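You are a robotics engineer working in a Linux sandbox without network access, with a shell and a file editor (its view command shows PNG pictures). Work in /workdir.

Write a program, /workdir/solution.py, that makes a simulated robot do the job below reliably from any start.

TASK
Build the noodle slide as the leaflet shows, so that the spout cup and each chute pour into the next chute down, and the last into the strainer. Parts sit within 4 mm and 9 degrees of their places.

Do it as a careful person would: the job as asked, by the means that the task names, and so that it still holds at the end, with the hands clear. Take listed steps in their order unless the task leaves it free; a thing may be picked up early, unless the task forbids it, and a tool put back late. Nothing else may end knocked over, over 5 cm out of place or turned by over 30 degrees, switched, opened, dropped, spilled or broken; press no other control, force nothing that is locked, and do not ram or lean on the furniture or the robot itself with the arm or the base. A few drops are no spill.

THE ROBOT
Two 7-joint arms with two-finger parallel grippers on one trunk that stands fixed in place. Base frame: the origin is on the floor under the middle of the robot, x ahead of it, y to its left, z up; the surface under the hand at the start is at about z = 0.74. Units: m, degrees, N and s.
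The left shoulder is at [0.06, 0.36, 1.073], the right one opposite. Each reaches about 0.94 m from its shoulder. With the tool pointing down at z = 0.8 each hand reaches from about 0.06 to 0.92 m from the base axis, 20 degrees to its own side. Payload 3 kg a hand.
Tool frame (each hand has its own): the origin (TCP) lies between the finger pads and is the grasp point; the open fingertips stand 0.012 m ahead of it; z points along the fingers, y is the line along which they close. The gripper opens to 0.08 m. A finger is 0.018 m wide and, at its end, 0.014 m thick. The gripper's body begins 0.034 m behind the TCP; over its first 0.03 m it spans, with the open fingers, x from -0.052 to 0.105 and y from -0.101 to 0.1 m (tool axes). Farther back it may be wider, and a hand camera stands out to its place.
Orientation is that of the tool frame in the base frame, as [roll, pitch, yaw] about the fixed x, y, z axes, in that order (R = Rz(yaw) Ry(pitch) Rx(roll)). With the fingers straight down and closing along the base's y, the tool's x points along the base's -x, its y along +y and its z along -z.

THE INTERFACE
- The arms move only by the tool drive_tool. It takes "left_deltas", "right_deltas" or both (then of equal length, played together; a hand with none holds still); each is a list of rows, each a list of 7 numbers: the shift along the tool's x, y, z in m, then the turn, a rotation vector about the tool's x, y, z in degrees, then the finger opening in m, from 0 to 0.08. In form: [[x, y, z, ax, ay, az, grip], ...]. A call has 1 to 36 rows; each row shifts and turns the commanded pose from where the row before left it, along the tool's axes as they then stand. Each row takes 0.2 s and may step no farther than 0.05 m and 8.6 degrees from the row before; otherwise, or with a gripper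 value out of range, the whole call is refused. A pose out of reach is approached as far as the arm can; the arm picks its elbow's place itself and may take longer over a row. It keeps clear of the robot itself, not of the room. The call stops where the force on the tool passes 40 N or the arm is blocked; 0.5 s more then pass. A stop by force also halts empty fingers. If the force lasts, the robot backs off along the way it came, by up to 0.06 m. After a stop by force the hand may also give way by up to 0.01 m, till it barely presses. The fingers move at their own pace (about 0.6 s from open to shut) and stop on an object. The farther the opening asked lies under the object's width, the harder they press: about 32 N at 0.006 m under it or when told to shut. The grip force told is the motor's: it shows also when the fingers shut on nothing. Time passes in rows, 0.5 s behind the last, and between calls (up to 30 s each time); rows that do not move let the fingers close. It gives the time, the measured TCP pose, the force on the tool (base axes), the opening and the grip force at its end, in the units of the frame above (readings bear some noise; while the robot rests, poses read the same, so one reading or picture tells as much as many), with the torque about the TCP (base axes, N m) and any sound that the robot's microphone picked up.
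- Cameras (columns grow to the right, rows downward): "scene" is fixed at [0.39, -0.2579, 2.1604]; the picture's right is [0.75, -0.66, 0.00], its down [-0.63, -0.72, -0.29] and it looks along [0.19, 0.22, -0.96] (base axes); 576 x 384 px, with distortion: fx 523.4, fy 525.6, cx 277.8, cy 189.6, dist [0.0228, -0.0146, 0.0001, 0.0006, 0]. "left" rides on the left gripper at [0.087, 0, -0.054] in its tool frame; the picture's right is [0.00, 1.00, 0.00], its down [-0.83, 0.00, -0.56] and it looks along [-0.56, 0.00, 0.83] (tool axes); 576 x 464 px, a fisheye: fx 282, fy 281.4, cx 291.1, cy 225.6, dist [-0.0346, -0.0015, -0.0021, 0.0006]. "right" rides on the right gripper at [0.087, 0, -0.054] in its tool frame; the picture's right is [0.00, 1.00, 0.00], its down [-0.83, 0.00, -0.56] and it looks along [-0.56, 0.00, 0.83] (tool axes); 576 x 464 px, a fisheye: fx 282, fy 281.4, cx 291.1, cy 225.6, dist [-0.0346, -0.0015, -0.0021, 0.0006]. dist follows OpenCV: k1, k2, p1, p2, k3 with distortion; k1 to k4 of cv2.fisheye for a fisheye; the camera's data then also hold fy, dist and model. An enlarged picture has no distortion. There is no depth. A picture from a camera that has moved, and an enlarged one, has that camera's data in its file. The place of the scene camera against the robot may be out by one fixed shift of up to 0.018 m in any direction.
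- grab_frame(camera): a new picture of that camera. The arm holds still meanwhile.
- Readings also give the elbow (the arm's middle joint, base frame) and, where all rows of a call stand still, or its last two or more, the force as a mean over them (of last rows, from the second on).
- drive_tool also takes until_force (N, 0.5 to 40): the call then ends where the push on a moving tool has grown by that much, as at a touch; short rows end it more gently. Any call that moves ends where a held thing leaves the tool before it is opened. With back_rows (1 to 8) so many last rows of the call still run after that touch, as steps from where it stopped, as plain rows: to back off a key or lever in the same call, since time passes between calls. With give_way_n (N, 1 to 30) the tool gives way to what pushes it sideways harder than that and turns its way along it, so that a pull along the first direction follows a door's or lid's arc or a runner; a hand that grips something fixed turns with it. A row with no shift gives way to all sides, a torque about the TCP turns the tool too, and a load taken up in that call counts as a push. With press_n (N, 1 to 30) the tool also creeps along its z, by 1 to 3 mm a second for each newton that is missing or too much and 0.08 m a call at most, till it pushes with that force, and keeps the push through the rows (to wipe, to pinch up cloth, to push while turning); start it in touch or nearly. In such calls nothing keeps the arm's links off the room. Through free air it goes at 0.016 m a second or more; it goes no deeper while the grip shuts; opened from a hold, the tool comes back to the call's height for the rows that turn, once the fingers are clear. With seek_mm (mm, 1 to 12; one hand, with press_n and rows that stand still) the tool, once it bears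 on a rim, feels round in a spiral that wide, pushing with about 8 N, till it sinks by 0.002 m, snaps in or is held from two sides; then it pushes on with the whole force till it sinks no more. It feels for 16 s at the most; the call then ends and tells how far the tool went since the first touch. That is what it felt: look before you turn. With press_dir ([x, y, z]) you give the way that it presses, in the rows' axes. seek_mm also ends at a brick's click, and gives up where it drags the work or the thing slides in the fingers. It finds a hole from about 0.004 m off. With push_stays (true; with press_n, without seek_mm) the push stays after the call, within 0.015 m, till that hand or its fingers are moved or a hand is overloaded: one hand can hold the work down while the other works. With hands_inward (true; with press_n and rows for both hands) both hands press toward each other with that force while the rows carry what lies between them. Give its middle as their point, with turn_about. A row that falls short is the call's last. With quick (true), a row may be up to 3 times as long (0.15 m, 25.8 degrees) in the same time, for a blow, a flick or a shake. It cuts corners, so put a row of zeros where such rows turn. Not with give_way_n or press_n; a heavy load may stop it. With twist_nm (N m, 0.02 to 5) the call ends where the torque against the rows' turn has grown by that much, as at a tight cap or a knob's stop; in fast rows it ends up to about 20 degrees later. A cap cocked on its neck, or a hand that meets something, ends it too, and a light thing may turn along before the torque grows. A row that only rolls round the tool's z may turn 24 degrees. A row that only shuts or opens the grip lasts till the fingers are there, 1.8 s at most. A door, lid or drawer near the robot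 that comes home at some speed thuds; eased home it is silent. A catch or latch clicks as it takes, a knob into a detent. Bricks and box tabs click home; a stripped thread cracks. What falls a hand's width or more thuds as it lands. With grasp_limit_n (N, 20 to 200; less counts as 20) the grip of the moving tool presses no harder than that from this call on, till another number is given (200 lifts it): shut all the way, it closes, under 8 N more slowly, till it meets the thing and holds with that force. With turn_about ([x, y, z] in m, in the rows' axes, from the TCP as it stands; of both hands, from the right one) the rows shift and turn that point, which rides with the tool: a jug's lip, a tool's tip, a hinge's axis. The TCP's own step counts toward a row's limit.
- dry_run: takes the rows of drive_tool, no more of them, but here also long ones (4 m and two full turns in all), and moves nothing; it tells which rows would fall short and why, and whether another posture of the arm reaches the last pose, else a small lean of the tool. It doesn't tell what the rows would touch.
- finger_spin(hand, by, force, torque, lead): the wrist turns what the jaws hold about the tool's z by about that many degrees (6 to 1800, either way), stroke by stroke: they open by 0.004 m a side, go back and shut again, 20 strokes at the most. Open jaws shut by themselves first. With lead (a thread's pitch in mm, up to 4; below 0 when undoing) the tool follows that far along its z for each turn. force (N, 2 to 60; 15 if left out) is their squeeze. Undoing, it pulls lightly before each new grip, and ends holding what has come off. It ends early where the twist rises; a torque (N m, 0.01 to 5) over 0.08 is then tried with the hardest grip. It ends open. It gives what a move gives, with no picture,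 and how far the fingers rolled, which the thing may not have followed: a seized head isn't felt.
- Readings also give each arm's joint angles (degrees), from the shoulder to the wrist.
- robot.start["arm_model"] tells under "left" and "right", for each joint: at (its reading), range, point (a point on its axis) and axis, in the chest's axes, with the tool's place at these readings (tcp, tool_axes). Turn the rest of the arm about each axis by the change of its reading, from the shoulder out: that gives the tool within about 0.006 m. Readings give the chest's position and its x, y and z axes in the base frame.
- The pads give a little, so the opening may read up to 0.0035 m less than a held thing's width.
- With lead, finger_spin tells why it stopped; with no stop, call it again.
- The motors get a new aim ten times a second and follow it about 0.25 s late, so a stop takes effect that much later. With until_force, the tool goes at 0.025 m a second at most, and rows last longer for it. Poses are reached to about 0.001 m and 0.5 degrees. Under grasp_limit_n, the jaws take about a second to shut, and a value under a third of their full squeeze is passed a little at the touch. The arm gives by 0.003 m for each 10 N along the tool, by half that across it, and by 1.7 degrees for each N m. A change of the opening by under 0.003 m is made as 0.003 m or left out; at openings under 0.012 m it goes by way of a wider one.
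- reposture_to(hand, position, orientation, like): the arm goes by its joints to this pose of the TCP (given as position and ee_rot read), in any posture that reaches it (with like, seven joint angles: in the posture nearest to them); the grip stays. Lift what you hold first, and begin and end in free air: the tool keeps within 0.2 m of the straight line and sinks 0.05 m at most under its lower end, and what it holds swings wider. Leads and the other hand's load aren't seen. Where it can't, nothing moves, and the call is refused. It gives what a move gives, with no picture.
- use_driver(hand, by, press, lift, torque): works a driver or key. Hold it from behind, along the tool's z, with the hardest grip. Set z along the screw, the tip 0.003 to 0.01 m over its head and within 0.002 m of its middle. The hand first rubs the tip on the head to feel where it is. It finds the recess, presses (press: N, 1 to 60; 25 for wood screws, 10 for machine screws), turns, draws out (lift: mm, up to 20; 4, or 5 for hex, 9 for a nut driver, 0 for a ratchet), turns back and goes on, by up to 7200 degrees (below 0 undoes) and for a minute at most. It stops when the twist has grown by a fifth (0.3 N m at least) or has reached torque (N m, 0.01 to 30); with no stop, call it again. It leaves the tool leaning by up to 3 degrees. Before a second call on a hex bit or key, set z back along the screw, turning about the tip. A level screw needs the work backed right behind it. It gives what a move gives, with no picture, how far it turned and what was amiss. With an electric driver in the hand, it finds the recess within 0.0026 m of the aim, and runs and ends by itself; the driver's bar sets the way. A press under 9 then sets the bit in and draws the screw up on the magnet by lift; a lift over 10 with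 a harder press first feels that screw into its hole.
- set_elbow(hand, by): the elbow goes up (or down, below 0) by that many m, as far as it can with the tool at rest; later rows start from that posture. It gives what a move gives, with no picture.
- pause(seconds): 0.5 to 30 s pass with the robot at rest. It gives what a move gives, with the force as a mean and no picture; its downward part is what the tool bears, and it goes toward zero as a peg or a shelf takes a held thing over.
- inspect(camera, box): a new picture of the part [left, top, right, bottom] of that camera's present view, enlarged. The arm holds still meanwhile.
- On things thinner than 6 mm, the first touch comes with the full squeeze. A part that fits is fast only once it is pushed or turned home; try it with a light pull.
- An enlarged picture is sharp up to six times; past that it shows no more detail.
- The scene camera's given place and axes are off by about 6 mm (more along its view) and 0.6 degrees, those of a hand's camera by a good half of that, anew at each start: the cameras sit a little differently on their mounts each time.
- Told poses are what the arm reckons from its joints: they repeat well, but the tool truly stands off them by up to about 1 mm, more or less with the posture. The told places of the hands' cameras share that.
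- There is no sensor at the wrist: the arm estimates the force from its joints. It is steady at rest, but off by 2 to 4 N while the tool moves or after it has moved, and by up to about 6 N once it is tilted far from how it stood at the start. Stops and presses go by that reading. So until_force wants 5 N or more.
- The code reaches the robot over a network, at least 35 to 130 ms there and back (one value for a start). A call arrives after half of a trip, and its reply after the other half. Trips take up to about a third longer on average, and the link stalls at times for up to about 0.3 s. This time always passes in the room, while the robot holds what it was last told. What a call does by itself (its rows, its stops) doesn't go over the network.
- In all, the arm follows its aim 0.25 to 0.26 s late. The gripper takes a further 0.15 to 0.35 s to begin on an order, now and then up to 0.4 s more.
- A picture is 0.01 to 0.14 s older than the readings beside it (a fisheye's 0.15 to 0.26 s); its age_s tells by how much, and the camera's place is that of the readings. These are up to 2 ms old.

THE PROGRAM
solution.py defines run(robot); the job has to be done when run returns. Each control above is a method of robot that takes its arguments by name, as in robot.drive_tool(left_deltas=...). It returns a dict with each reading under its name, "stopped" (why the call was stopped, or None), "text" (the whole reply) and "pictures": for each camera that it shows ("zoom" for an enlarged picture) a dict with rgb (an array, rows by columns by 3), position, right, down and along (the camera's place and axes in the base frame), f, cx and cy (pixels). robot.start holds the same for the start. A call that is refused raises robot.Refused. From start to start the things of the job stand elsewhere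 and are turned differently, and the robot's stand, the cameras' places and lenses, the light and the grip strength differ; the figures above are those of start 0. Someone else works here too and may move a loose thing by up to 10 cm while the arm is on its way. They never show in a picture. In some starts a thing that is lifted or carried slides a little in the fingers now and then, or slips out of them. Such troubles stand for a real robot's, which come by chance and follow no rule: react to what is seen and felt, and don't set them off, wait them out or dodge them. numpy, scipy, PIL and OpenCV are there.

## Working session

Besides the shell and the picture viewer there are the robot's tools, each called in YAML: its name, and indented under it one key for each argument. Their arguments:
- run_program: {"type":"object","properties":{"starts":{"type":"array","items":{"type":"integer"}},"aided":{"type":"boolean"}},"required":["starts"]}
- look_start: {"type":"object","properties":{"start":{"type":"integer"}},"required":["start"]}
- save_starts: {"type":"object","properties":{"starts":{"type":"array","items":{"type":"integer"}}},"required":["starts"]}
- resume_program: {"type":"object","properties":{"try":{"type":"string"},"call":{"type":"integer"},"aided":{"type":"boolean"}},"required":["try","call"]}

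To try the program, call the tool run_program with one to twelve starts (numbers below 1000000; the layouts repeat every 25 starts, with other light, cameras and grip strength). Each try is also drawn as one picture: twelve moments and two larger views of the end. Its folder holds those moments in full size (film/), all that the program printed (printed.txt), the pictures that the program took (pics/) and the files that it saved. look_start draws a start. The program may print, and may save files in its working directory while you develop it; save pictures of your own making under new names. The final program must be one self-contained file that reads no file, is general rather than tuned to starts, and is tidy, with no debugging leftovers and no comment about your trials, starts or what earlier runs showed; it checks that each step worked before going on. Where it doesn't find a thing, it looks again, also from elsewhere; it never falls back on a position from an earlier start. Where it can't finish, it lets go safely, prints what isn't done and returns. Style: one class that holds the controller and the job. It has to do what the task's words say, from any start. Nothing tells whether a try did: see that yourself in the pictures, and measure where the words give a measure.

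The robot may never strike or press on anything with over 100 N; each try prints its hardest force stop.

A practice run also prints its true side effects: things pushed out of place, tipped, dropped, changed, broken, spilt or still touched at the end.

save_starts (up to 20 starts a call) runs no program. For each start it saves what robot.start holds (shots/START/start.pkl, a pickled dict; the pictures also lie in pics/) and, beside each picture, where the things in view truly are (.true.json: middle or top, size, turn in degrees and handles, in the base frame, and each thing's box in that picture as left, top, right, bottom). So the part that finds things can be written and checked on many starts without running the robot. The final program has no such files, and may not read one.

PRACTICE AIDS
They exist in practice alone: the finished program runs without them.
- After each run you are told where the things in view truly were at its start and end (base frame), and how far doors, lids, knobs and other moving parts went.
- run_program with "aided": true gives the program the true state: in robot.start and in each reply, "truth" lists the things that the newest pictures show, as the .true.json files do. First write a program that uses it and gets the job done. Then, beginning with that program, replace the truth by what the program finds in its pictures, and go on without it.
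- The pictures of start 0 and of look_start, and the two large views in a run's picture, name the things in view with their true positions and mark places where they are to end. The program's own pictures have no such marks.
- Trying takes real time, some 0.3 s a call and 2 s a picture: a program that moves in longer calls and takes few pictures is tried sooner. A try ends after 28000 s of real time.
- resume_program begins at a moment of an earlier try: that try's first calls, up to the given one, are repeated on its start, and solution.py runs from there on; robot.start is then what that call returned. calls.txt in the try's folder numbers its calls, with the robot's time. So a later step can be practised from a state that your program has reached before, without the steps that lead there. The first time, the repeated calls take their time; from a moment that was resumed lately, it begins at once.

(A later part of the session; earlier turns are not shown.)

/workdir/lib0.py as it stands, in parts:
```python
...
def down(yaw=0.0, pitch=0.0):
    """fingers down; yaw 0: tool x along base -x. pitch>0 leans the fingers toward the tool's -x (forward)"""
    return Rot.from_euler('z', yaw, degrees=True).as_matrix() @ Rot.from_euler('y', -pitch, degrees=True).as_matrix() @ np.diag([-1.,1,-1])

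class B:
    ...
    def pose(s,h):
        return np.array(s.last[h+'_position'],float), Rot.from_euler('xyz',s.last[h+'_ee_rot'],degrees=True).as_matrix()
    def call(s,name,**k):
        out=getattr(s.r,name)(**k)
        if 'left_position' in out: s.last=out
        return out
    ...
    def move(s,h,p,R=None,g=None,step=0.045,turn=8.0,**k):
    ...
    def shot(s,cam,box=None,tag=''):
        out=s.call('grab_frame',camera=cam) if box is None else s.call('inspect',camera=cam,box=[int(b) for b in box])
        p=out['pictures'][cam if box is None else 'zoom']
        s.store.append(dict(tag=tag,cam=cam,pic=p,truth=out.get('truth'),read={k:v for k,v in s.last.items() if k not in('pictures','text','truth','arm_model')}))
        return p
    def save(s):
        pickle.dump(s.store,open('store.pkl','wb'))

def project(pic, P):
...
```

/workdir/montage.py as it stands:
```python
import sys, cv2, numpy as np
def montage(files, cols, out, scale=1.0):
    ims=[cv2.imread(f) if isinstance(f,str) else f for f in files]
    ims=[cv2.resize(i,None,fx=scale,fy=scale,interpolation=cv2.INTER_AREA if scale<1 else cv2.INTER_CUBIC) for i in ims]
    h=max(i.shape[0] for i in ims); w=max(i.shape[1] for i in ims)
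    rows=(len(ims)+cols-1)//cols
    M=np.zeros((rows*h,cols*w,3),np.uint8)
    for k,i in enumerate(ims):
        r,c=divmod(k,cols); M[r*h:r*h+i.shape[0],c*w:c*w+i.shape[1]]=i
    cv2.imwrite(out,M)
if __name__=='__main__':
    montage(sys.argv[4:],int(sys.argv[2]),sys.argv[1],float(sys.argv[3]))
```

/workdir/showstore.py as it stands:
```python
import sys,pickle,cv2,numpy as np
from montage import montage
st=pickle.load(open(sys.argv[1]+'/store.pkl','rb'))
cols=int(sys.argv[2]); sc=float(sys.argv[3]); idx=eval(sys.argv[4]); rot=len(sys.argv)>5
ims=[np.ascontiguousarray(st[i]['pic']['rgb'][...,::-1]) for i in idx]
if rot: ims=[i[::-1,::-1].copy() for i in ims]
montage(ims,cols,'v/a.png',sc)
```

```bash
cd /workdir; python3 - <<'E'
import pickle,numpy as np
from scipy.spatial.transform import Rotation as Rot
np.set_printoptions(precision=4,suppress=True,linewidth=200)
for run in ('runs/005_start0','runs/004_start0'):
 st=pickle.load(open(run+'/store.pkl','rb'))
 for e in st:
    h=e['cam']
    if h=='scene': continue
    r=e['read'];p=e['pic']
    R=Rot.from_euler('xyz',r[h+'_ee_rot'],degrees=True).as_matrix()
    print(h,r[h+'_position'],r[h+'_ee_rot'],p['position'],R.T@(p['position']-r[h+'_position']),R.T@p['along'],R.T@p['right'],p['f'],p['cx'],p['cy'],p['rgb'].shape,p['age_s'],r['clock'])
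E
cat runs/005_start0/calls.txt | tr '\n' ';'
```

```text
right [0.5503, -0.2726, 0.87] [179.8, 29.9, 179.7] [ 0.448  -0.2725  0.8737] [ 0.0868 -0.0002 -0.0542] [-0.5612 -0.0001  0.8277] [0.0008 1.     0.0006] 282.0 291.1 225.6 (464, 576, 3) 0.227 6.5
right [0.5503, -0.2726, 0.87] [179.8, 29.9, 179.7] [ 0.4482 -0.2724  0.8738] [ 0.0866 -0.0001 -0.0542] [-0.5614  0.      0.8275] [0.0007 1.     0.0004] 1523.0 -31.8 -6.8 (576, 576, 3) 0.257 6.5
right [0.5503, -0.2726, 0.87] [179.8, 29.9, 179.7] [ 0.4484 -0.2727  0.8737] [ 0.0865 -0.0004 -0.054 ] [-0.5614 -0.0003  0.8275] [0.0003 1.     0.0005] 1613.7 517.4 303.8 (576, 576, 3) 0.253 6.5
right [0.5503, -0.2726, 0.87] [179.8, 29.9, 179.7] [ 0.4483 -0.2726  0.8737] [ 0.0866 -0.0003 -0.0541] [-0.5614 -0.0003  0.8275] [0.0003 1.     0.0005] 1560.9 499.3 3.6 (576, 576, 3) 0.239 6.5
right [0.5503, -0.2726, 0.87] [179.8, 29.9, 179.7] [ 0.4484 -0.2727  0.8737] [ 0.0865 -0.0004 -0.054 ] [-0.5614 -0.0003  0.8275] [0.0004 1.     0.0005] 1590.1 -10.9 242.5 (576, 576, 3) 0.235 6.5
right [0.5503, -0.2726, 0.87] [179.8, 29.9, 179.7] [ 0.4483 -0.2727  0.8737] [ 0.0866 -0.0004 -0.0541] [-0.5614 -0.0003  0.8275] [0.0004 1.     0.0006] 1127.2 -109.9 707.6 (576, 576, 3) 0.255 6.5
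right [0.7201, 0.0309, 0.9211] [179.7, -0.2, 179.9] [0.6338 0.0302 0.9757] [ 0.0865 -0.0006 -0.0543] [-0.5612 -0.0006  0.8277] [-0.0003  1.      0.0004] 282.0 291.1 225.6 (464, 576, 3) 0.251 13.0
right [0.7201, 0.0309, 0.9211] [179.7, -0.2, 179.9] [0.6339 0.0301 0.9757] [ 0.0864 -0.0007 -0.0543] [-0.5612 -0.0006  0.8278] [-0.0003  1.      0.0005] 336.8 288.1 338.5 (576, 576, 3) 0.248 13.0
right [0.619, 0.0302, 0.8391] [-179.9, 34.9, 180.0] [0.5177 0.0295 0.834 ] [ 0.086  -0.0008 -0.0538] [-0.5621  0.0005  0.827 ] [ 0.0002  1.     -0.0004] 282.0 291.1 225.6 (464, 576, 3) 0.257 15.8
right [0.619, 0.0302, 0.8391] [-179.9, 34.9, 180.0] [0.5177 0.0295 0.834 ] [ 0.086  -0.0008 -0.0538] [-0.562   0.0005  0.8271] [ 0.0003  1.     -0.0005] 1087.1 -34.3 222.2 (576, 576, 3) 0.253 15.8
right [0.619, 0.0302, 0.8391] [-179.9, 34.9, 180.0] [0.5177 0.0295 0.8341] [ 0.0859 -0.0008 -0.0539] [-0.562   0.0005  0.8271] [ 0.0003  1.     -0.0005] 1087.1 611.0 222.2 (576, 576, 3) 0.249 15.8
left [0.6395, 0.169, 0.8802] [-180.0, 29.8, -90.0] [0.6387 0.0684 0.8831] [ 0.0859  0.0008 -0.0525] [-0.5626 -0.0013  0.8267] [-0.0017  1.      0.0005] 282.0 291.1 225.6 (464, 576, 3) 0.207 24.8
left [0.6395, 0.169, 0.8802] [-180.0, 29.8, -90.0] [0.6388 0.0684 0.8831] [ 0.0859  0.0007 -0.0525] [-0.5625 -0.0013  0.8268] [-0.0016  1.      0.0004] 493.8 320.6 362.8 (576, 576, 3) 0.214 24.8
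left [0.6395, 0.169, 0.8802] [-180.0, 29.8, -90.0] [0.6388 0.0684 0.8831] [ 0.0859  0.0007 -0.0525] [-0.5625 -0.0012  0.8268] [-0.0016  1.      0.0004] 721.4 291.7 1.6 (576, 576, 3) 0.21 24.8
right [0.8358, 0.0596, 1.06] [179.8, 31.9, -179.8] [0.7342 0.0586 1.0604] [ 0.086  -0.0005 -0.054 ] [-0.5618 -0.0012  0.8272] [-0.0004  1.      0.0011] 282.0 291.1 225.6 (464, 576, 3) 0.233 4.8
right [0.8358, 0.0596, 1.06] [179.8, 31.9, -179.8] [0.7342 0.0586 1.0604] [ 0.086  -0.0005 -0.054 ] [-0.5619 -0.0011  0.8271] [-0.0003  1.      0.0011] 1171.5 779.5 763.9 (576, 576, 3) 0.239 4.8
right [0.8358, 0.0596, 1.06] [179.8, 31.9, -179.8] [0.7342 0.0586 1.0603] [ 0.0861 -0.0005 -0.0539] [-0.5619 -0.0011  0.8271] [-0.0003  1.      0.0011] 1353.7 388.5 792.9 (576, 576, 3) 0.236 4.8
right [0.8358, 0.0596, 1.06] [179.8, 31.9, -179.8] [0.7342 0.0586 1.0603] [ 0.0861 -0.0005 -0.0539] [-0.5618 -0.001   0.8272] [-0.0002  1.      0.001 ] 1270.1 -40.1 778.9 (576, 576, 3) 0.255 4.8
right [0.8358, 0.0596, 1.06] [179.8, 31.9, -179.8] [0.7342 0.0586 1.0602] [ 0.0862 -0.0005 -0.0539] [-0.5618 -0.001   0.8273] [-0.0002  1.      0.001 ] 932.4 -319.5 703.5 (576, 576, 3) 0.251 4.8
right [0.8358, 0.0596, 1.06] [179.8, 31.9, -179.8] [0.7342 0.0586 1.0602] [ 0.0862 -0.0005 -0.0539] [-0.5616 -0.001   0.8273] [-0.0002  1.      0.001 ] 1332.5 806.2 423.9 (576, 576, 3) 0.257 4.8
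right [0.8358, 0.0596, 1.06] [179.8, 31.9, -179.8] [0.7342 0.0586 1.0601] [ 0.0862 -0.0005 -0.0538] [-0.5616 -0.001   0.8273] [-0.0002  1.      0.0011] 1552.8 393.9 431.8 (576, 576, 3) 0.254 4.8
right [0.8358, 0.0596, 1.06] [179.8, 31.9, -179.8] [0.7342 0.0586 1.0601] [ 0.0862 -0.0005 -0.0538] [-0.5616 -0.001   0.8273] [-0.0002  1.      0.0011] 1470.5 -62.7 430.2 (576, 576, 3) 0.25 4.8
right [0.8358, 0.0596, 1.06] [179.8, 31.9, -179.8] [0.7342 0.0586 1.0601] [ 0.0862 -0.0005 -0.0538] [-0.5616 -0.001   0.8273] [-0.0002  1.      0.0011] 1108.3 -377.0 412.0 (576, 576, 3) 0.236 4.8
right [0.8358, 0.0596, 1.06] [179.8, 31.9, -179.8] [0.7342 0.0586 1.0601] [ 0.0862 -0.0005 -0.0538] [-0.5616 -0.001   0.8273] [-0.0002  1.      0.0011] 1293.5 798.8 41.7 (576, 576, 3) 0.232 4.8
right [0.8358, 0.0596, 1.06] [179.8, 31.9, -179.8] [0.7342 0.0586 1.0601] [ 0.0862 -0.0005 -0.0538] [-0.5616 -0.001   0.8273] [-0.0002  1.      0.0011] 1519.2 393.9 25.5 (576, 576, 3) 0.228 4.8
right [0.8358, 0.0596, 1.06] [179.8, 31.9, -179.8] [0.7342 0.0586 1.0601] [ 0.0862 -0.0005 -0.0538] [-0.5616 -0.001   0.8273] [-0.0002  1.      0.0011] 1438.6 -60.6 28.3 (576, 576, 3) 0.258 4.8
right [0.8358, 0.0596, 1.06] [179.8, 31.9, -179.8] [0.7342 0.0586 1.0602] [ 0.0862 -0.0005 -0.0539] [-0.5616 -0.0011  0.8273] [-0.0002  1.      0.0011] 1063.8 -360.9 65.1 (576, 576, 3) 0.254 4.8
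1 1.2 s drive_tool;2 3.4 s drive_tool;3 6.5 s drive_tool;4 6.6 s grab_frame;5 6.7 s inspect;6 6.8 s inspect;7 7.0 s inspect;8 7.1 s inspect;9 7.2 s inspect;10 10.0 s drive_tool;11 13.0 s drive_tool;12 13.1 s grab_frame;13 13.2 s inspect;14 15.8 s drive_tool;15 16.0 s grab_frame;16 16.1 s inspect;17 16.2 s inspect;18 18.5 s drive_tool;19 22.5 s drive_tool;20 24.8 s drive_tool;21 25.0 s grab_frame;22 25.1 s inspect;23 25.2 s inspect;24 25.4 s grab_frame;25 25.5 s inspect;
```

```bash
cd /workdir; cat >> lib0.py <<'E'

def still(b,h,n=2,g=None):
    if g is not None: b.grip[h]=g
    out=b.call('drive_tool',**{h+'_deltas':[[0,0,0,0,0,0,b.grip[h]]]*n})
    return out
def truths(out):
    T={}
    for t in out['truth']: T.setdefault(t['name'],[]).append(t)
    return T
def zoom(b,h,P,w=100,tag=''):
    p=b.store[b.full]['pic']
    u,v=project(p,P)[0]
    return b.shot(h,[u-w/2,v-w/2,u+w/2,v+w/2],tag)
def full(b,h,tag=''):
    b.call('pause',seconds=0.6)
    p=b.shot(h,tag=tag); b.full=len(b.store)-1
    return p
E
cat lib0.py > solution.py; cat >> solution.py <<'E'

def run(robot):
    b=B(robot)
    T=truths(robot.start)
    b.move('left',[0.5,0.22,1.05],down(0))
    b.move('right',[0.5,-0.15,1.16],down(90,56))
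    for yaw,g in ((0,0.08),(-90,0.08),(-90,0.03),(-90,0.0),(-180,0.08),(-45,0.08)):
        b.move('left',[0.5,0.22,1.05],down(yaw),g)
        still(b,'left',4)
        full(b,'right')
        zoom(b,'right',[0.5,0.22,1.15],220)
        zoom(b,'right',[0.5,0.22,1.07],100)
    b.move('left',[0.5,0.3,1.1],down(0))
    b.move('right',[0.6,-0.3,1.0],down(0))
    # pump
    c=np.array(T['water pump'][0]['centre'])
    R=down(0,20)
    b.move('right',c+[0,0,0.1],R)
    b.move('right',c+[0,0,0.012],R)
    o=still(b,'right',5,0.0); print(o['text'])
    full(b,'right')
    b.move('right',c+[0,0,0.15],R)
    b.move('right',[0.6,-0.1,1.15],down(90,70))
    b.move('left',[0.6,0.1,1.1],down(-90,56))
    full(b,'left')
    zoom(b,'left',b.pose('right')[0],110)
    b.save()
E
```

```text
(no output)
```

run_program:
  starts: [0]
  aided: true

```text
start 0: the program ran to its end; ended at 58 s after 51 calls; force stops 0; side effects: slide pump is still touched; picture: runs/007_start0/film.png
truly, at the start (base frame, m): noodle basin middle [0.765, 0.031, 0.756], turned -92.0 degrees; shortest pillar middle [0.724, 0.476, 0.769], turned 2.0 degrees; short pillar middle [0.668, 0.473, 0.793], turned 2.0 degrees; tall pillar middle [0.612, 0.471, 0.818], turned 2.0 degrees; tallest pillar middle [0.556, 0.468, 0.836], turned 2.0 degrees; bamboo chute middle [0.648, 0.251, 0.77], turned 2.0 degrees; bamboo chute middle [0.644, 0.327, 0.77], turned 2.0 degrees; bamboo chute middle [0.641, 0.403, 0.77], turned 2.0 degrees; spout cup middle [0.802, -0.202, 0.775], turned -128.0 degrees; spout cup lid middle [0.684, -0.308, 0.756], turned 176.0 degrees; water pump middle [0.804, -0.319, 0.771], turned 115.0 degrees; noodle strainer middle [0.69, -0.225, 0.764], turned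 -180.0 degrees; relish dish middle [0.568, -0.222, 0.757], turned 70.0 degrees; relish dish middle [0.577, -0.347, 0.757], turned 42.0 degrees; blue tray middle [0.695, -0.27, 0.747], turned -90.0 degrees; cream tray middle [0.645, 0.357, 0.747], turned 2.0 degrees
truly, at the end (base frame, m): noodle basin middle [0.765, 0.031, 0.756], turned -92.0 degrees; shortest pillar middle [0.724, 0.476, 0.769], turned 2.0 degrees; short pillar middle [0.668, 0.473, 0.793], turned 2.0 degrees; tall pillar middle [0.612, 0.471, 0.818], turned 2.0 degrees; tallest pillar middle [0.556, 0.468, 0.836], turned 2.0 degrees; bamboo chute middle [0.648, 0.251, 0.77], turned 2.0 degrees; bamboo chute middle [0.644, 0.327, 0.77], turned 2.0 degrees; bamboo chute middle [0.641, 0.403, 0.77], turned 2.0 degrees; spout cup middle [0.802, -0.202, 0.775], turned -128.0 degrees; spout cup lid middle [0.684, -0.308, 0.756], turned 176.0 degrees; water pump middle [0.6, -0.092, 1.142], turned -163.0 degrees; noodle strainer middle [0.69, -0.225, 0.764], turned 180.0 degrees; relish dish middle [0.568, -0.222, 0.757], turned 70.0 degrees; relish dish middle [0.577, -0.347, 0.757], turned 42.0 degrees; cream tray middle [0.645, 0.357, 0.747], turned 2.0 degrees
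0.9, -0.4] w 0.08 j [6.8, -13.5, 10.5, 136.7, 2.9, 56.7, 15.4]
left -> [0.5  0.22 1.05] err mm [ 0.3 -0.4  0.8] ang 0.24 F [-0.3, -0.8, -0.5] w 0.08 j [16.0, -13.2, 1.6, 136.5, 0.3, 56.9, -72.8]
left -> [0.5  0.22 1.05] err mm [-0.4 -0.1 -0.4] ang 0.14 F [0.0, -1.8, -0.5] w 0.0299 j [16.0, -13.4, 1.6, 136.9, 0.5, 56.4, -72.7]
left -> [0.5  0.22 1.05] err mm [ 0.5  0.8 -0.3] ang 0.14 F [-0.3, -2.0, -0.9] w 0.0 j [16.0, -13.3, 1.5, 136.8, 0.5, 56.4, -72.8]
left -> [0.5  0.22 1.05] err mm [ 0.2 -0.7 -0.6] ang 0.3 F [0.1, -1.2, -1.2] w 0.0798 j [25.2, -13.2, -7.2, 136.5, -2.1, 56.9, -160.7]
left -> [0.5  0.22 1.05] err mm [-0.1 -0.4 -0.4] ang 0.2 F [0.1, 0.2, -0.1] w 0.0798 j [11.7, -13.4, 5.8, 136.7, 1.6, 56.6, -28.8]
left -> [0.5 0.3 1.1] err mm [-0.8 -0.7  0.1] ang 0.32 F [0.0, -0.8, -1.2] w 0.0798 j [2.4, -19.5, 5.0, 135.0, 1.8, 64.3, 6.7]
right -> [ 0.6 -0.3  1. ] err mm [-0.4 -0.2  0.4] ang 0.44 F [-0.1, -0.8, 0.2] w 0.08 j [-3.7, 3.9, 10.3, 124.7, -1.3, 51.5, 7.6]
right -> [ 0.804 -0.319  0.871] err mm [-0.6  1.6 -0.4] ang 0.42 F [-2.2, -1.0, 0.8] w 0.08 j [-1.6, 40.9, 5.3, 95.8, -9.3, 24.0, 9.5]
right -> [ 0.804 -0.319  0.783] err mm [ 1.  -0.6  0.6] ang 0.15 F [-0.7, -1.7, 0.4] w 0.08 j [-0.1, 51.1, 3.1, 92.3, -10.2, 16.8, 10.6]
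clock: 46.9
left_position: [0.4995, 0.2995, 1.1001]
left_ee_rot: [179.9, 0.1, -179.9]
left_ft_force: [-0.8, 0.4, -0.1]
left_mean force: [-0.72, 0.39, 0.03]
left_moment: [-0.11, -0.25, 0.04]
left_gripper_width: 0.0798
left_finger_force: 0.0
left_joint angles: [2.4, -19.4, 5.0, 134.9, 1.7, 64.4, 6.5]
left_elbow: [0.0319, 0.354, 1.398]
right_position: [0.8048, -0.3202, 0.7836]
right_ee_rot: [-179.9, 20.1, -179.9]
right_ft_force: [-0.4, -2.0, 0.4]
right_mean force: [-0.26, -1.81, 0.4]
right_moment: [0.42, 0.03, -0.03]
right_gripper_width: 0.0442
right_finger_force: 32.3
right_joint angles: [-0.2, 51.1, 3.1, 92.3, -10.2, 16.7, 10.5]
right_elbow: [0.3579, -0.3569, 1.207]
right joints allow a turn about the tool's z of: [150.0, -250.0]
chest position: [-0.0001, 0.0, 1.0729]
chest axes: [[1.0, 0.0, 0.0], [0.0, 1.0, 0.0], [0.0, 0.0, 1.0]]
right -> [ 0.804 -0.319  0.921] err mm [-0.5  1.2 -0.7] ang 0.15 F [-1.9, -0.9, -0.8] w 0.0442 j [-1.5, 35.8, 5.3, 96.4, -8.3, 28.0, 8.8]
right -> [ 0.6  -0.1   1.15] err mm [-1.1 -0.7  1. ] ang 0.14 F [0.7, 0.5, -1.0] w 0.0442 j [-68.5, 56.4, 97.3, 124.3, 15.8, 34.8, -84.3]
left -> [0.6 0.1 1.1] err mm [0.3 0.7 1.1] ang 0.23 F [1.1, -5.0, 1.1] w 0.0798 j [25.5, 4.0, -12.8, 118.8, 66.3, 63.4, -112.9]
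```

```bash
cd /workdir; python3 showstore.py runs/007_start0 4 0.85 "[1,4,13,16,2,5,8,11,18,19,20]" r
```

```text
(no output)
```

View /workdir/v/a.png

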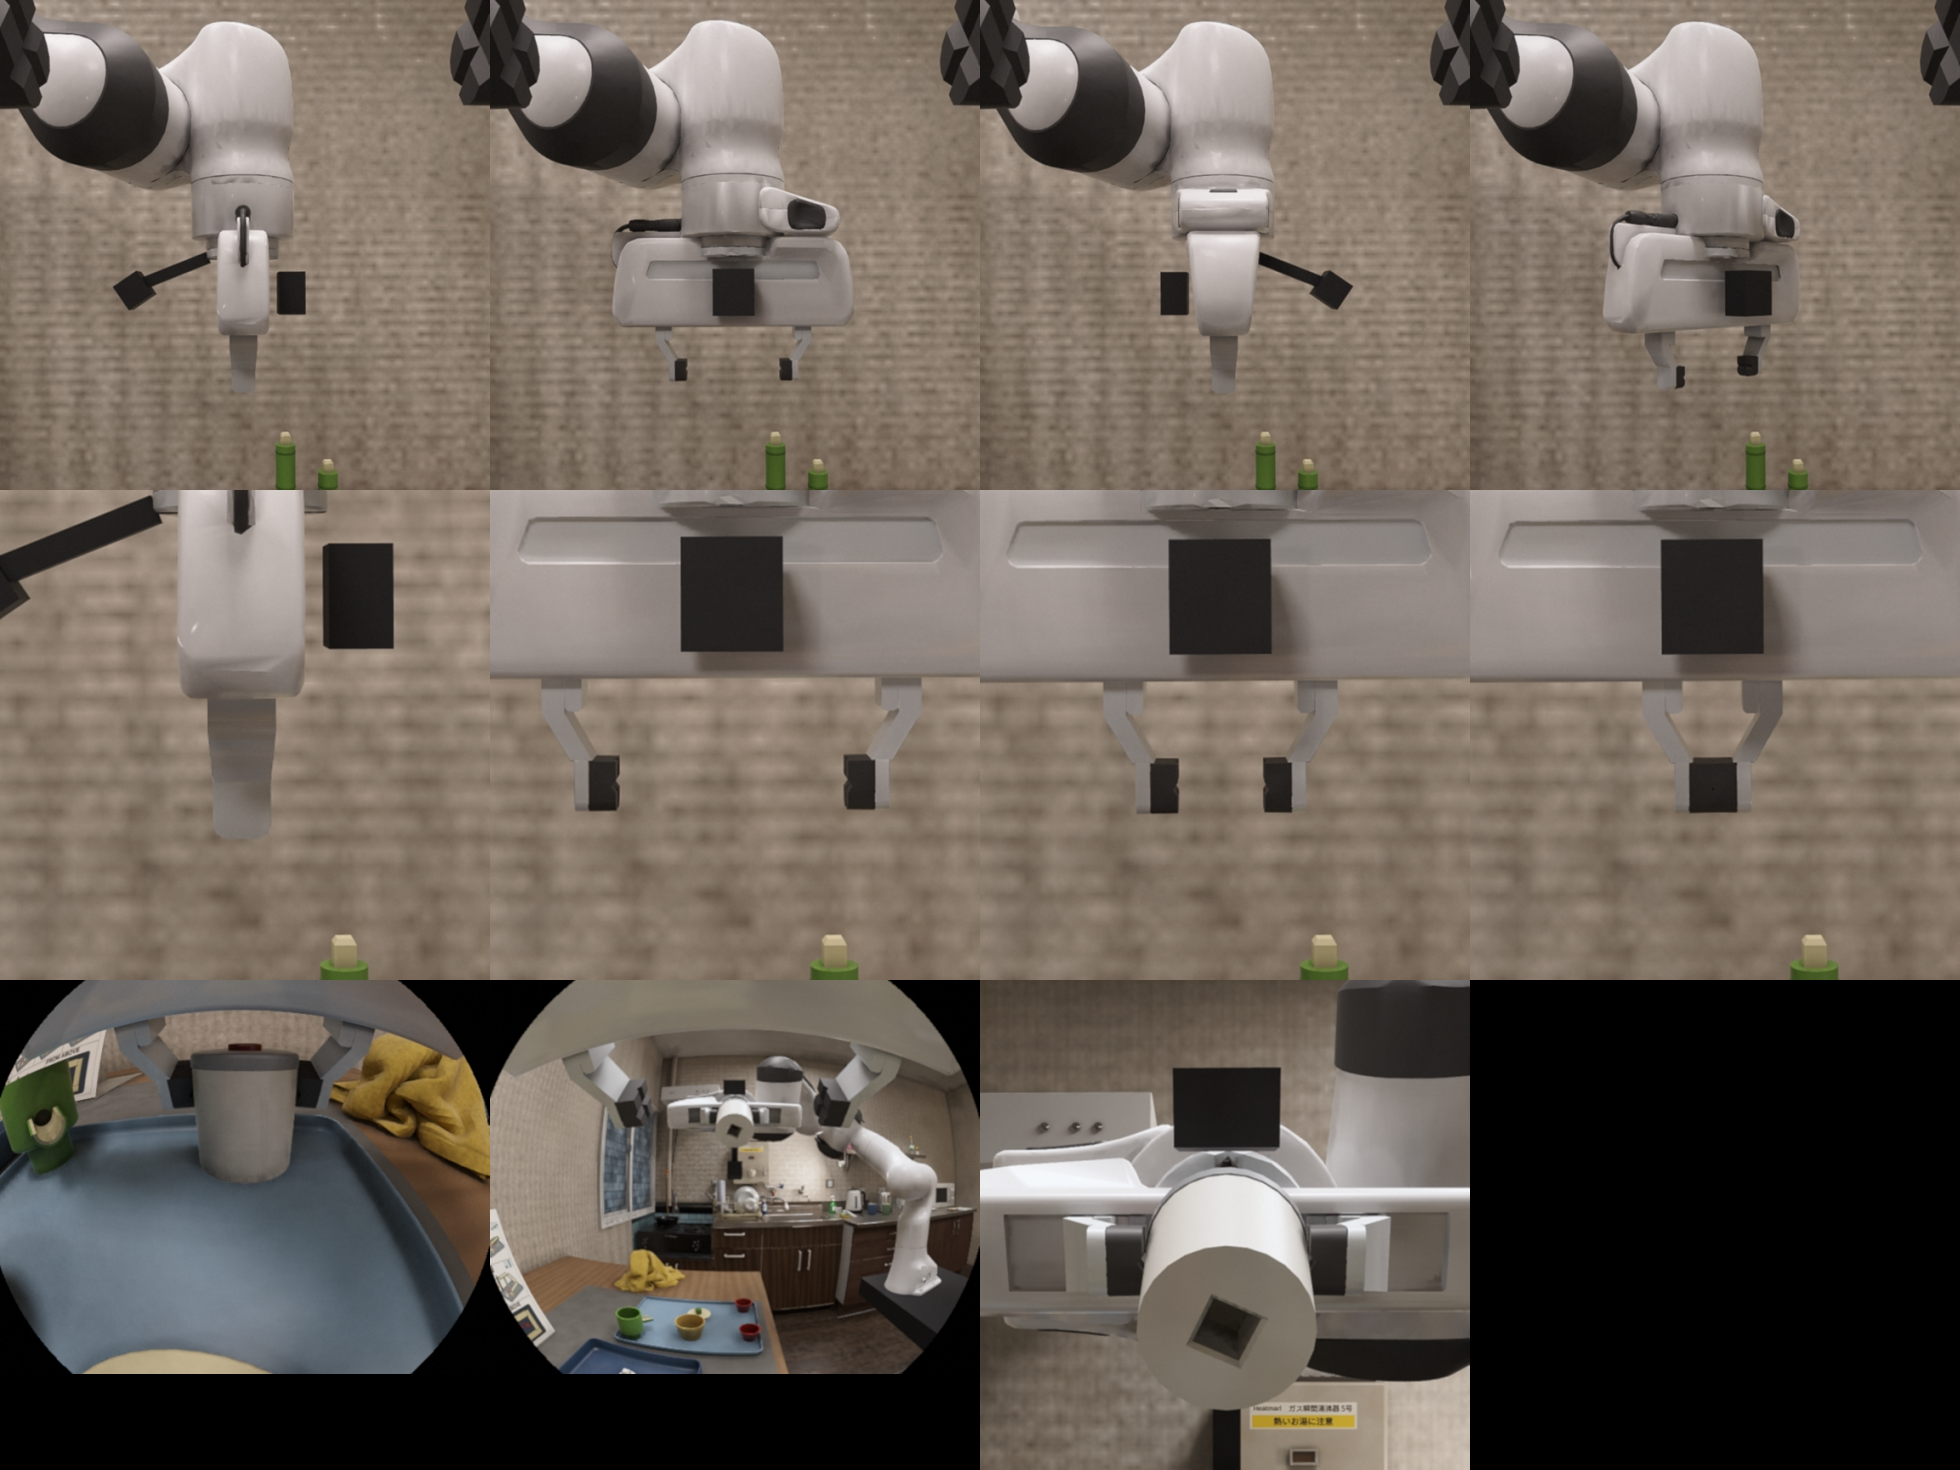

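```bash
cd /workdir; cat lib0.py > solution.py; cat >> solution.py <<'E'

def run(robot):
    b=B(robot)
    T=truths(robot.start)
    b.move('left',[0.5,0.35,1.1],down(0))
    c=np.array(T['noodle basin'][0]['centre']); a=np.radians(T['noodle basin'][0]['yaw'])
    u=np.array([np.cos(a),np.sin(a),0]); v=np.array([-np.sin(a),np.cos(a),0])
    g=c-0.108*v; g[2]=0.766
    R=down(90+np.degrees(a)+90)
    b.move('right',g+[0,0,0.15],R,0.025)
    b.move('right',g,R,step=0.02)
    o=still(b,'right',5,0.0); print(o['right_gripper_width'],o['right_ft_force'])
    full(b,'right')
    for k in range(3):
        b.move('right',g+[-0.04*(k+1),0,0],R,step=0.01)
    R2=down(90+np.degrees(a)+90+35)
    b.move('right',g+[-0.12,-0.04,0],R2,step=0.01,turn=2)
    o=still(b,'right',5,0.025)
    b.move('right',g+[-0.12,-0.04,0.2],R2)
    full(b,'right')
    b.shot('scene')
    b.save()
E
```

```text
(no output)
```

run_program:
  starts: [0]
  aided: true

```text
start 0: the program ran to its end; ended at 24 s after 15 calls; force stops 0; side effects: none; picture: runs/008_start0/film.png
truly, at the start (base frame, m): noodle basin middle [0.765, 0.031, 0.756], turned -92.0 degrees; shortest pillar middle [0.724, 0.476, 0.769], turned 2.0 degrees; short pillar middle [0.668, 0.473, 0.793], turned 2.0 degrees; tall pillar middle [0.612, 0.471, 0.818], turned 2.0 degrees; tallest pillar middle [0.556, 0.468, 0.836], turned 2.0 degrees; bamboo chute middle [0.648, 0.251, 0.77], turned 2.0 degrees; bamboo chute middle [0.644, 0.327, 0.77], turned 2.0 degrees; bamboo chute middle [0.641, 0.403, 0.77], turned 2.0 degrees; spout cup middle [0.802, -0.202, 0.775], turned -128.0 degrees; spout cup lid middle [0.684, -0.308, 0.756], turned 176.0 degrees; water pump middle [0.804, -0.319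, 0.771], turned 115.0 degrees; noodle strainer middle [0.69, -0.225, 0.764], turned -180.0 degrees; relish dish middle [0.568, -0.222, 0.757], turned 70.0 degrees; relish dish middle [0.577, -0.347, 0.757], turned 42.0 degrees; blue tray middle [0.695, -0.27, 0.747], turned -90.0 degrees; cream tray middle [0.645, 0.357, 0.747], turned 2.0 degrees
truly, at the end (base frame, m): noodle basin middle [0.638, 0.029, 0.756], turned -72.0 degrees; shortest pillar middle [0.724, 0.476, 0.769], turned 2.0 degrees; short pillar middle [0.668, 0.473, 0.793], turned 2.0 degrees; tall pillar middle [0.612, 0.471, 0.818], turned 2.0 degrees; tallest pillar middle [0.556, 0.468, 0.836], turned 2.0 degrees; bamboo chute middle [0.648, 0.251, 0.77], turned 2.0 degrees; bamboo chute middle [0.644, 0.327, 0.77], turned 2.0 degrees; bamboo chute middle [0.641, 0.403, 0.77], turned 2.0 degrees; spout cup middle [0.802, -0.202, 0.775], turned -128.0 degrees; spout cup lid middle [0.684, -0.308, 0.756], turned 176.0 degrees; water pump middle [0.804, -0.319, 0.771], turned 115.0 degrees; noodle strainer middle [0.69, -0.225, 0.764], turned -180.0 degrees; relish dish middle [0.568, -0.222, 0.757], turned 70.0 degrees; relish dish middle [0.577, -0.347, 0.757], turned 42.0 degrees; blue tray middle [0.695, -0.27, 0.747], turned -90.0 degrees; cream tray middle [0.645, 0.357, 0.747], turned 2.0 degrees
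left -> [0.5  0.35 1.1 ] err mm [-0.3  0.5  0.8] ang 0.1 F [-1.4, -2.2, -2.3] w 0.08 j [1.0, -19.9, 0.2, 135.4, 0.2, 64.6, 1.1]
right -> [0.6571 0.0348 0.916 ] err mm [ 0.7 -0.1 -0.4] ang 0.1 F [1.3, -0.5, 0.7] w 0.0251 j [17.9, 40.8, 20.1, 84.3, -15.4, 57.6, -46.4]
right -> [0.6571 0.0348 0.766 ] err mm [0.  0.2 0.5] ang 0.1 F [-0.5, -0.1, 1.0] w 0.0251 j [20.4, 55.2, 16.4, 82.3, -19.0, 45.3, -44.5]
0.003 [0.1, -0.2, 0.7]
right -> [0.6171 0.0348 0.766 ] err mm [ 0.9 -0.5  0.6] ang 0.37 F [4.4, 1.5, 1.7] w 0.003 j [20.6, 50.0, 16.6, 92.6, -19.6, 40.2, -41.1]
right -> [0.5771 0.0348 0.766 ] err mm [0.  0.9 0.6] ang 0.46 F [4.2, -0.2, 1.8] w 0.003 j [21.4, 45.6, 16.7, 101.2, -20.1, 36.1, -37.8]
right -> [0.5371 0.0348 0.766 ] err mm [ 0.6 -0.6  0.5] ang 0.37 F [5.7, -0.1, 3.9] w 0.003 j [22.6, 41.6, 16.8, 108.9, -21.1, 32.7, -34.8]
right -> [ 0.5371 -0.0052  0.766 ] err mm [-2.1  0.5  0.4] ang 1.05 F [1.2, 1.4, 4.8] w 0.0074 j [13.0, 40.1, 22.6, 114.5, -29.3, 31.1, -65.7]
right -> [ 0.5371 -0.0052  0.966 ] err mm [ 0.2 -0.5  0.5] ang 0.17 F [0.3, 0.1, 1.3] w 0.0253 j [3.0, 17.8, 35.3, 115.3, -13.0, 50.7, -77.7]
```

```bash
cd /workdir; cat >> lib0.py <<'E'

CAMP=np.array([0.0865,0,-0.054]); CAMA=np.array([-0.5618,0,0.8273])
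def view(b,h,P,dist,yaw,pitch,off=0):
    """camera axis (turned by off degrees toward picture-up) passes through P"""
    R=down(yaw,pitch)
    a=Rot.from_euler('y',off,degrees=True).as_matrix()@CAMA
    p=np.array(P)-R@(CAMP+dist*a)
    return b.move(h,p,R)
def zoom3(b,h,P,rad,tag=''):
    p=b.store[b.full]['pic']
    d=np.linalg.norm(np.array(P)-p['position'])
    w=max(96,2*282*rad/d)
    return zoom(b,h,P,w,tag)
E
cat lib0.py > solution.py; cat >> solution.py <<'E'

def run(robot):
    b=B(robot)
    T=truths(robot.start)
    C=lambda n,i=0:np.array(T[n][i]['centre'])
    B0=C('noodle basin')-[0,0,0.005]
    b.move('left',[0.5,0.4,1.1],down(0))
    for d,yaw,pitch in ((0.26,0,0),(0.26,60,0),(0.24,100,10),(0.24,-40,10),(0.25,0,25),(0.33,30,-10),(0.25,160,-10)):
        view(b,'right',B0,d,yaw,pitch)
        full(b,'right','basin'); zoom3(b,'right',B0,0.15,'basin')
    b.move('right',[0.6,-0.25,1.05],down(0))
    for P,names in (((0.75,-0.26,0.765),('spout cup','spout cup lid','water pump','noodle strainer')),):
      for d,yaw,pitch in ((0.22,0,0),(0.24,-70,25),(0.24,50,20)):
        view(b,'right',P,d,yaw,pitch)
        full(b,'right')
        for n in names: zoom3(b,'right',C(n),0.045,n)
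        zoom3(b,'right',C('relish dish'),0.035,'relish dish')
    b.move('right',[0.5,-0.4,1.1],down(0))
    for d,yaw,pitch in ((0.28,0,0),(0.26,-60,0),(0.25,-100,0),(0.25,40,10),(0.33,-30,-10)):
        view(b,'left',B0,d,yaw,pitch)
        full(b,'left','basin'); zoom3(b,'left',B0,0.15,'basin')
    for d,yaw,pitch in ((0.2,80,25),(0.2,45,15),(0.22,0,-15),(0.2,-30,10)):
        view(b,'left',C('bamboo chute'),d,yaw,pitch)
        full(b,'left'); zoom3(b,'left',C('bamboo chute'),0.09,'chute')
        if yaw>0:
          for n in ('shortest pillar','short pillar','tallest pillar'): zoom3(b,'left',C(n),0.04 if 'short' in n else 0.1,n)
    b.save()
E
```

```text
(no output)
```

run_program:
  starts: [0]
  aided: true

```text
start 0: the program crashed; ended at 39 s after 38 calls; force stops 0; side effects: none; picture: runs/009_start0/film.png
truly, at the start (base frame, m): noodle basin middle [0.765, 0.031, 0.756], turned -92.0 degrees; shortest pillar middle [0.724, 0.476, 0.769], turned 2.0 degrees; short pillar middle [0.668, 0.473, 0.793], turned 2.0 degrees; tall pillar middle [0.612, 0.471, 0.818], turned 2.0 degrees; tallest pillar middle [0.556, 0.468, 0.836], turned 2.0 degrees; bamboo chute middle [0.648, 0.251, 0.77], turned 2.0 degrees; bamboo chute middle [0.644, 0.327, 0.77], turned 2.0 degrees; bamboo chute middle [0.641, 0.403, 0.77], turned 2.0 degrees; spout cup middle [0.802, -0.202, 0.775], turned -128.0 degrees; spout cup lid middle [0.684, -0.308, 0.756], turned 176.0 degrees; water pump middle [0.804, -0.319, 0.771], turned 115.0 degrees; noodle strainer middle [0.69, -0.225, 0.764], turned -180.0 degrees; relish dish middle [0.568, -0.222, 0.757], turned 70.0 degrees; relish dish middle [0.577, -0.347, 0.757], turned 42.0 degrees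; blue tray middle [0.695, -0.27, 0.747], turned -90.0 degrees; cream tray middle [0.645, 0.357, 0.747], turned 2.0 degrees
truly, at the end (base frame, m): noodle basin middle [0.765, 0.031, 0.756], turned -92.0 degrees; shortest pillar middle [0.724, 0.476, 0.769], turned 2.0 degrees; short pillar middle [0.668, 0.473, 0.793], turned 2.0 degrees; tall pillar middle [0.612, 0.471, 0.818], turned 2.0 degrees; tallest pillar middle [0.556, 0.468, 0.836], turned 2.0 degrees; bamboo chute middle [0.648, 0.251, 0.77], turned 2.0 degrees; bamboo chute middle [0.644, 0.327, 0.77], turned 2.0 degrees; bamboo chute middle [0.641, 0.403, 0.77], turned 2.0 degrees; spout cup middle [0.802, -0.202, 0.775], turned -128.0 degrees; spout cup lid middle [0.684, -0.308, 0.756], turned 176.0 degrees; water pump middle [0.804, -0.319, 0.771], turned 115.0 degrees; noodle strainer middle [0.69, -0.225, 0.764], turned -180.0 degrees; relish dish middle [0.568, -0.222, 0.757], turned 70.0 degrees; relish dish middle [0.577, -0.347, 0.757], turned 42.0 degrees; blue tray middle [0.695, -0.27, 0.747], turned -90.0 degrees; yellow t-shirt middle [0.886, -0.508, 0.772], its own corners (two of the hem, then the upper outer ends) [[0.879, -0.429, 0.741], [0.888, -0.501, 0.741], [0.786, -0.557, 0.741], [0.961, -0.453, 0.741]], the middle of its top edge [0.861, -0.592, 0.745], 20% lying open
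[-0.6, -1.8, -2.0] w 0.08 j [-1.3, -19.6, -3.6, 135.1, -1.2, 64.6, -4.3]
right -> [0.7054 0.031  0.9121] err mm [ 0.3 -0.3 -0.2] ang 0.14 F [0.4, -0.6, -0.1] w 0.08 j [26.5, 47.9, 7.0, 70.0, -5.9, 62.6, 34.0]
right -> [ 0.7352 -0.0206  0.9121] err mm [ 0.7  0.2 -0.1] ang 0.25 F [-0.9, -1.1, 0.4] w 0.08 j [16.0, 49.2, 16.2, 69.3, -13.9, 63.4, -27.1]
right -> [ 0.7776 -0.0406  0.885 ] err mm [-0.4  0.3 -0.7] ang 0.14 F [0.6, -0.1, -0.1] w 0.08 j [7.2, 59.3, 26.0, 59.4, -13.9, 62.9, -72.9]
right -> [0.7093 0.0777 0.885 ] err mm [-0.8 -0.5  1.2] ang 0.25 F [-1.1, -1.5, 0.3] w 0.08 j [40.7, 54.9, -7.9, 62.4, -3.4, 60.4, 77.8]
right -> [0.6515 0.031  0.8667] err mm [-0.3  0.4 -0.3] ang 0.65 F [-1.2, -1.1, 0.3] w 0.08 j [44.1, 36.6, -11.3, 105.1, -23.7, 19.3, 56.9]
right -> [0.7136 0.0013 0.9839] err mm [-0.2 -0.2 -0.2] ang 0.22 F [0.2, 0.2, 0.3] w 0.08 j [24.7, 54.3, 9.1, 46.5, -7.3, 89.9, 1.3]
right -> [0.79   0.0219 0.9109] err mm [-0.5  0.7 -0.4] ang 0.35 F [-0.8, -0.6, 1.2] w 0.08 j [21.9, 66.5, 18.4, 40.0, -26.0, 69.8, -123.7]
right -> [ 0.6  -0.25  1.05] err mm [ 0.3 -1.  -1.1] ang 0.37 F [-0.1, -0.8, -0.6] w 0.08 j [8.7, 1.9, 2.6, 119.6, 0.3, 58.6, 11.3]
right -> [ 0.7129 -0.26    0.893 ] err mm [0.4 0.8 0.8] ang 0.14 F [0.5, -1.4, 0.5] w 0.08 j [7.6, 31.3, 1.4, 101.3, -1.0, 47.6, 9.4]
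Traceback (most recent call last):
  File "solution.py", line 106, in run
    zoom3(b,'right',C('relish dish'),0.035,'relish dish')
    ~~~~~^^^^^^^^^^^^^^^^^^^^^^^^^^^^^^^^^^^^^^^^^^^^^^^^
  File "solution.py", line 89, in zoom3
    return zoom(b,h,P,w,tag)
  File "solution.py", line 72, in zoom
    return b.shot(h,[u-w/2,v-w/2,u+w/2,v+w/2],tag)
           ~~~~~~^^^^^^^^^^^^^^^^^^^^^^^^^^^^^^^^^
  File "solution.py", line 39, in shot
    out=s.call('grab_frame',camera=cam) if box is None else s.call('inspect',camera=cam,box=[int(b) for b in box])
                                                            ~~~~~~^^^^^^^^^^^^^^^^^^^^^^^^^^^^^^^^^^^^^^^^^^^^^^^^
  File "solution.py", line 15, in call
    out=getattr(s.r,name)(**k)
Refused: -63 is not a number from 0 to 464
```

```bash
cd /workdir; python3 - <<'E'
for f in ('lib0.py','solution.py'):
    s=open(f).read()
    s=s.replace("    return b.shot(h,[u-w/2,v-w/2,u+w/2,v+w/2],tag)","    w=min(w,440); u=np.clip(u,w/2,576-w/2); v=np.clip(v,w/2,464-w/2)\n    return b.shot(h,[u-w/2,v-w/2,u+w/2,v+w/2],tag)")
    s=s.replace("        zoom3(b,'right',C('relish dish'),0.035,'relish dish')\n","    for d,yaw,pitch in ((0.16,0,0),(0.16,-70,25),(0.16,50,20)):\n        view(b,'right',C('relish dish'),d,yaw,pitch)\n        full(b,'right'); zoom3(b,'right',C('relish dish'),0.035,'relish dish')\n")
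    open(f,'w').write(s)
E
```

```text
(no output)
```

run_program:
  starts: [0]

```text
start 0: the program crashed; ended at 0 s after 0 calls; force stops 0; side effects: none; picture: runs/010_start0/film.png
truly, at the start (base frame, m): noodle basin middle [0.765, 0.031, 0.756], turned -92.0 degrees; shortest pillar middle [0.724, 0.476, 0.769], turned 2.0 degrees; short pillar middle [0.668, 0.473, 0.793], turned 2.0 degrees; tall pillar middle [0.612, 0.471, 0.818], turned 2.0 degrees; tallest pillar middle [0.556, 0.468, 0.836], turned 2.0 degrees; bamboo chute middle [0.648, 0.251, 0.77], turned 2.0 degrees; bamboo chute middle [0.644, 0.327, 0.77], turned 2.0 degrees; bamboo chute middle [0.641, 0.403, 0.77], turned 2.0 degrees; spout cup middle [0.802, -0.202, 0.775], turned -128.0 degrees; spout cup lid middle [0.684, -0.308, 0.756], turned 176.0 degrees; water pump middle [0.804, -0.319, 0.771], turned 115.0 degrees; noodle strainer middle [0.69, -0.225, 0.764], turned -180.0 degrees; relish dish middle [0.568, -0.222, 0.757], turned 70.0 degrees; relish dish middle [0.577, -0.347, 0.757], turned 42.0 degrees; blue tray middle [0.695, -0.27, 0.747], turned -90.0 degrees; cream tray middle [0.645, 0.357, 0.747], turned 2.0 degrees
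truly, at the end (base frame, m): noodle basin middle [0.765, 0.031, 0.756], turned -92.0 degrees; shortest pillar middle [0.724, 0.476, 0.769], turned 2.0 degrees; short pillar middle [0.668, 0.473, 0.793], turned 2.0 degrees; tall pillar middle [0.612, 0.471, 0.818], turned 2.0 degrees; tallest pillar middle [0.556, 0.468, 0.836], turned 2.0 degrees; bamboo chute middle [0.648, 0.251, 0.77], turned 2.0 degrees; bamboo chute middle [0.644, 0.327, 0.77], turned 2.0 degrees; bamboo chute middle [0.641, 0.403, 0.77], turned 2.0 degrees; spout cup middle [0.802, -0.202, 0.775], turned -128.0 degrees; spout cup lid middle [0.684, -0.308, 0.756], turned 176.0 degrees; water pump middle [0.804, -0.319, 0.771], turned 115.0 degrees; noodle strainer middle [0.69, -0.225, 0.764], turned -180.0 degrees; relish dish middle [0.568, -0.222, 0.757], turned 70.0 degrees; relish dish middle [0.577, -0.347, 0.757], turned 42.0 degrees; blue tray middle [0.695, -0.27, 0.747], turned -90.0 degrees; cream tray middle [0.645, 0.357, 0.747], turned 2.0 degrees
Traceback (most recent call last):
  File "solution.py", line 94, in run
    T=truths(robot.start)
  File "solution.py", line 67, in truths
    for t in out['truth']: T.setdefault(t['name'],[]).append(t)
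             ~~~^^^^^^^^^
KeyError: 'truth'
```

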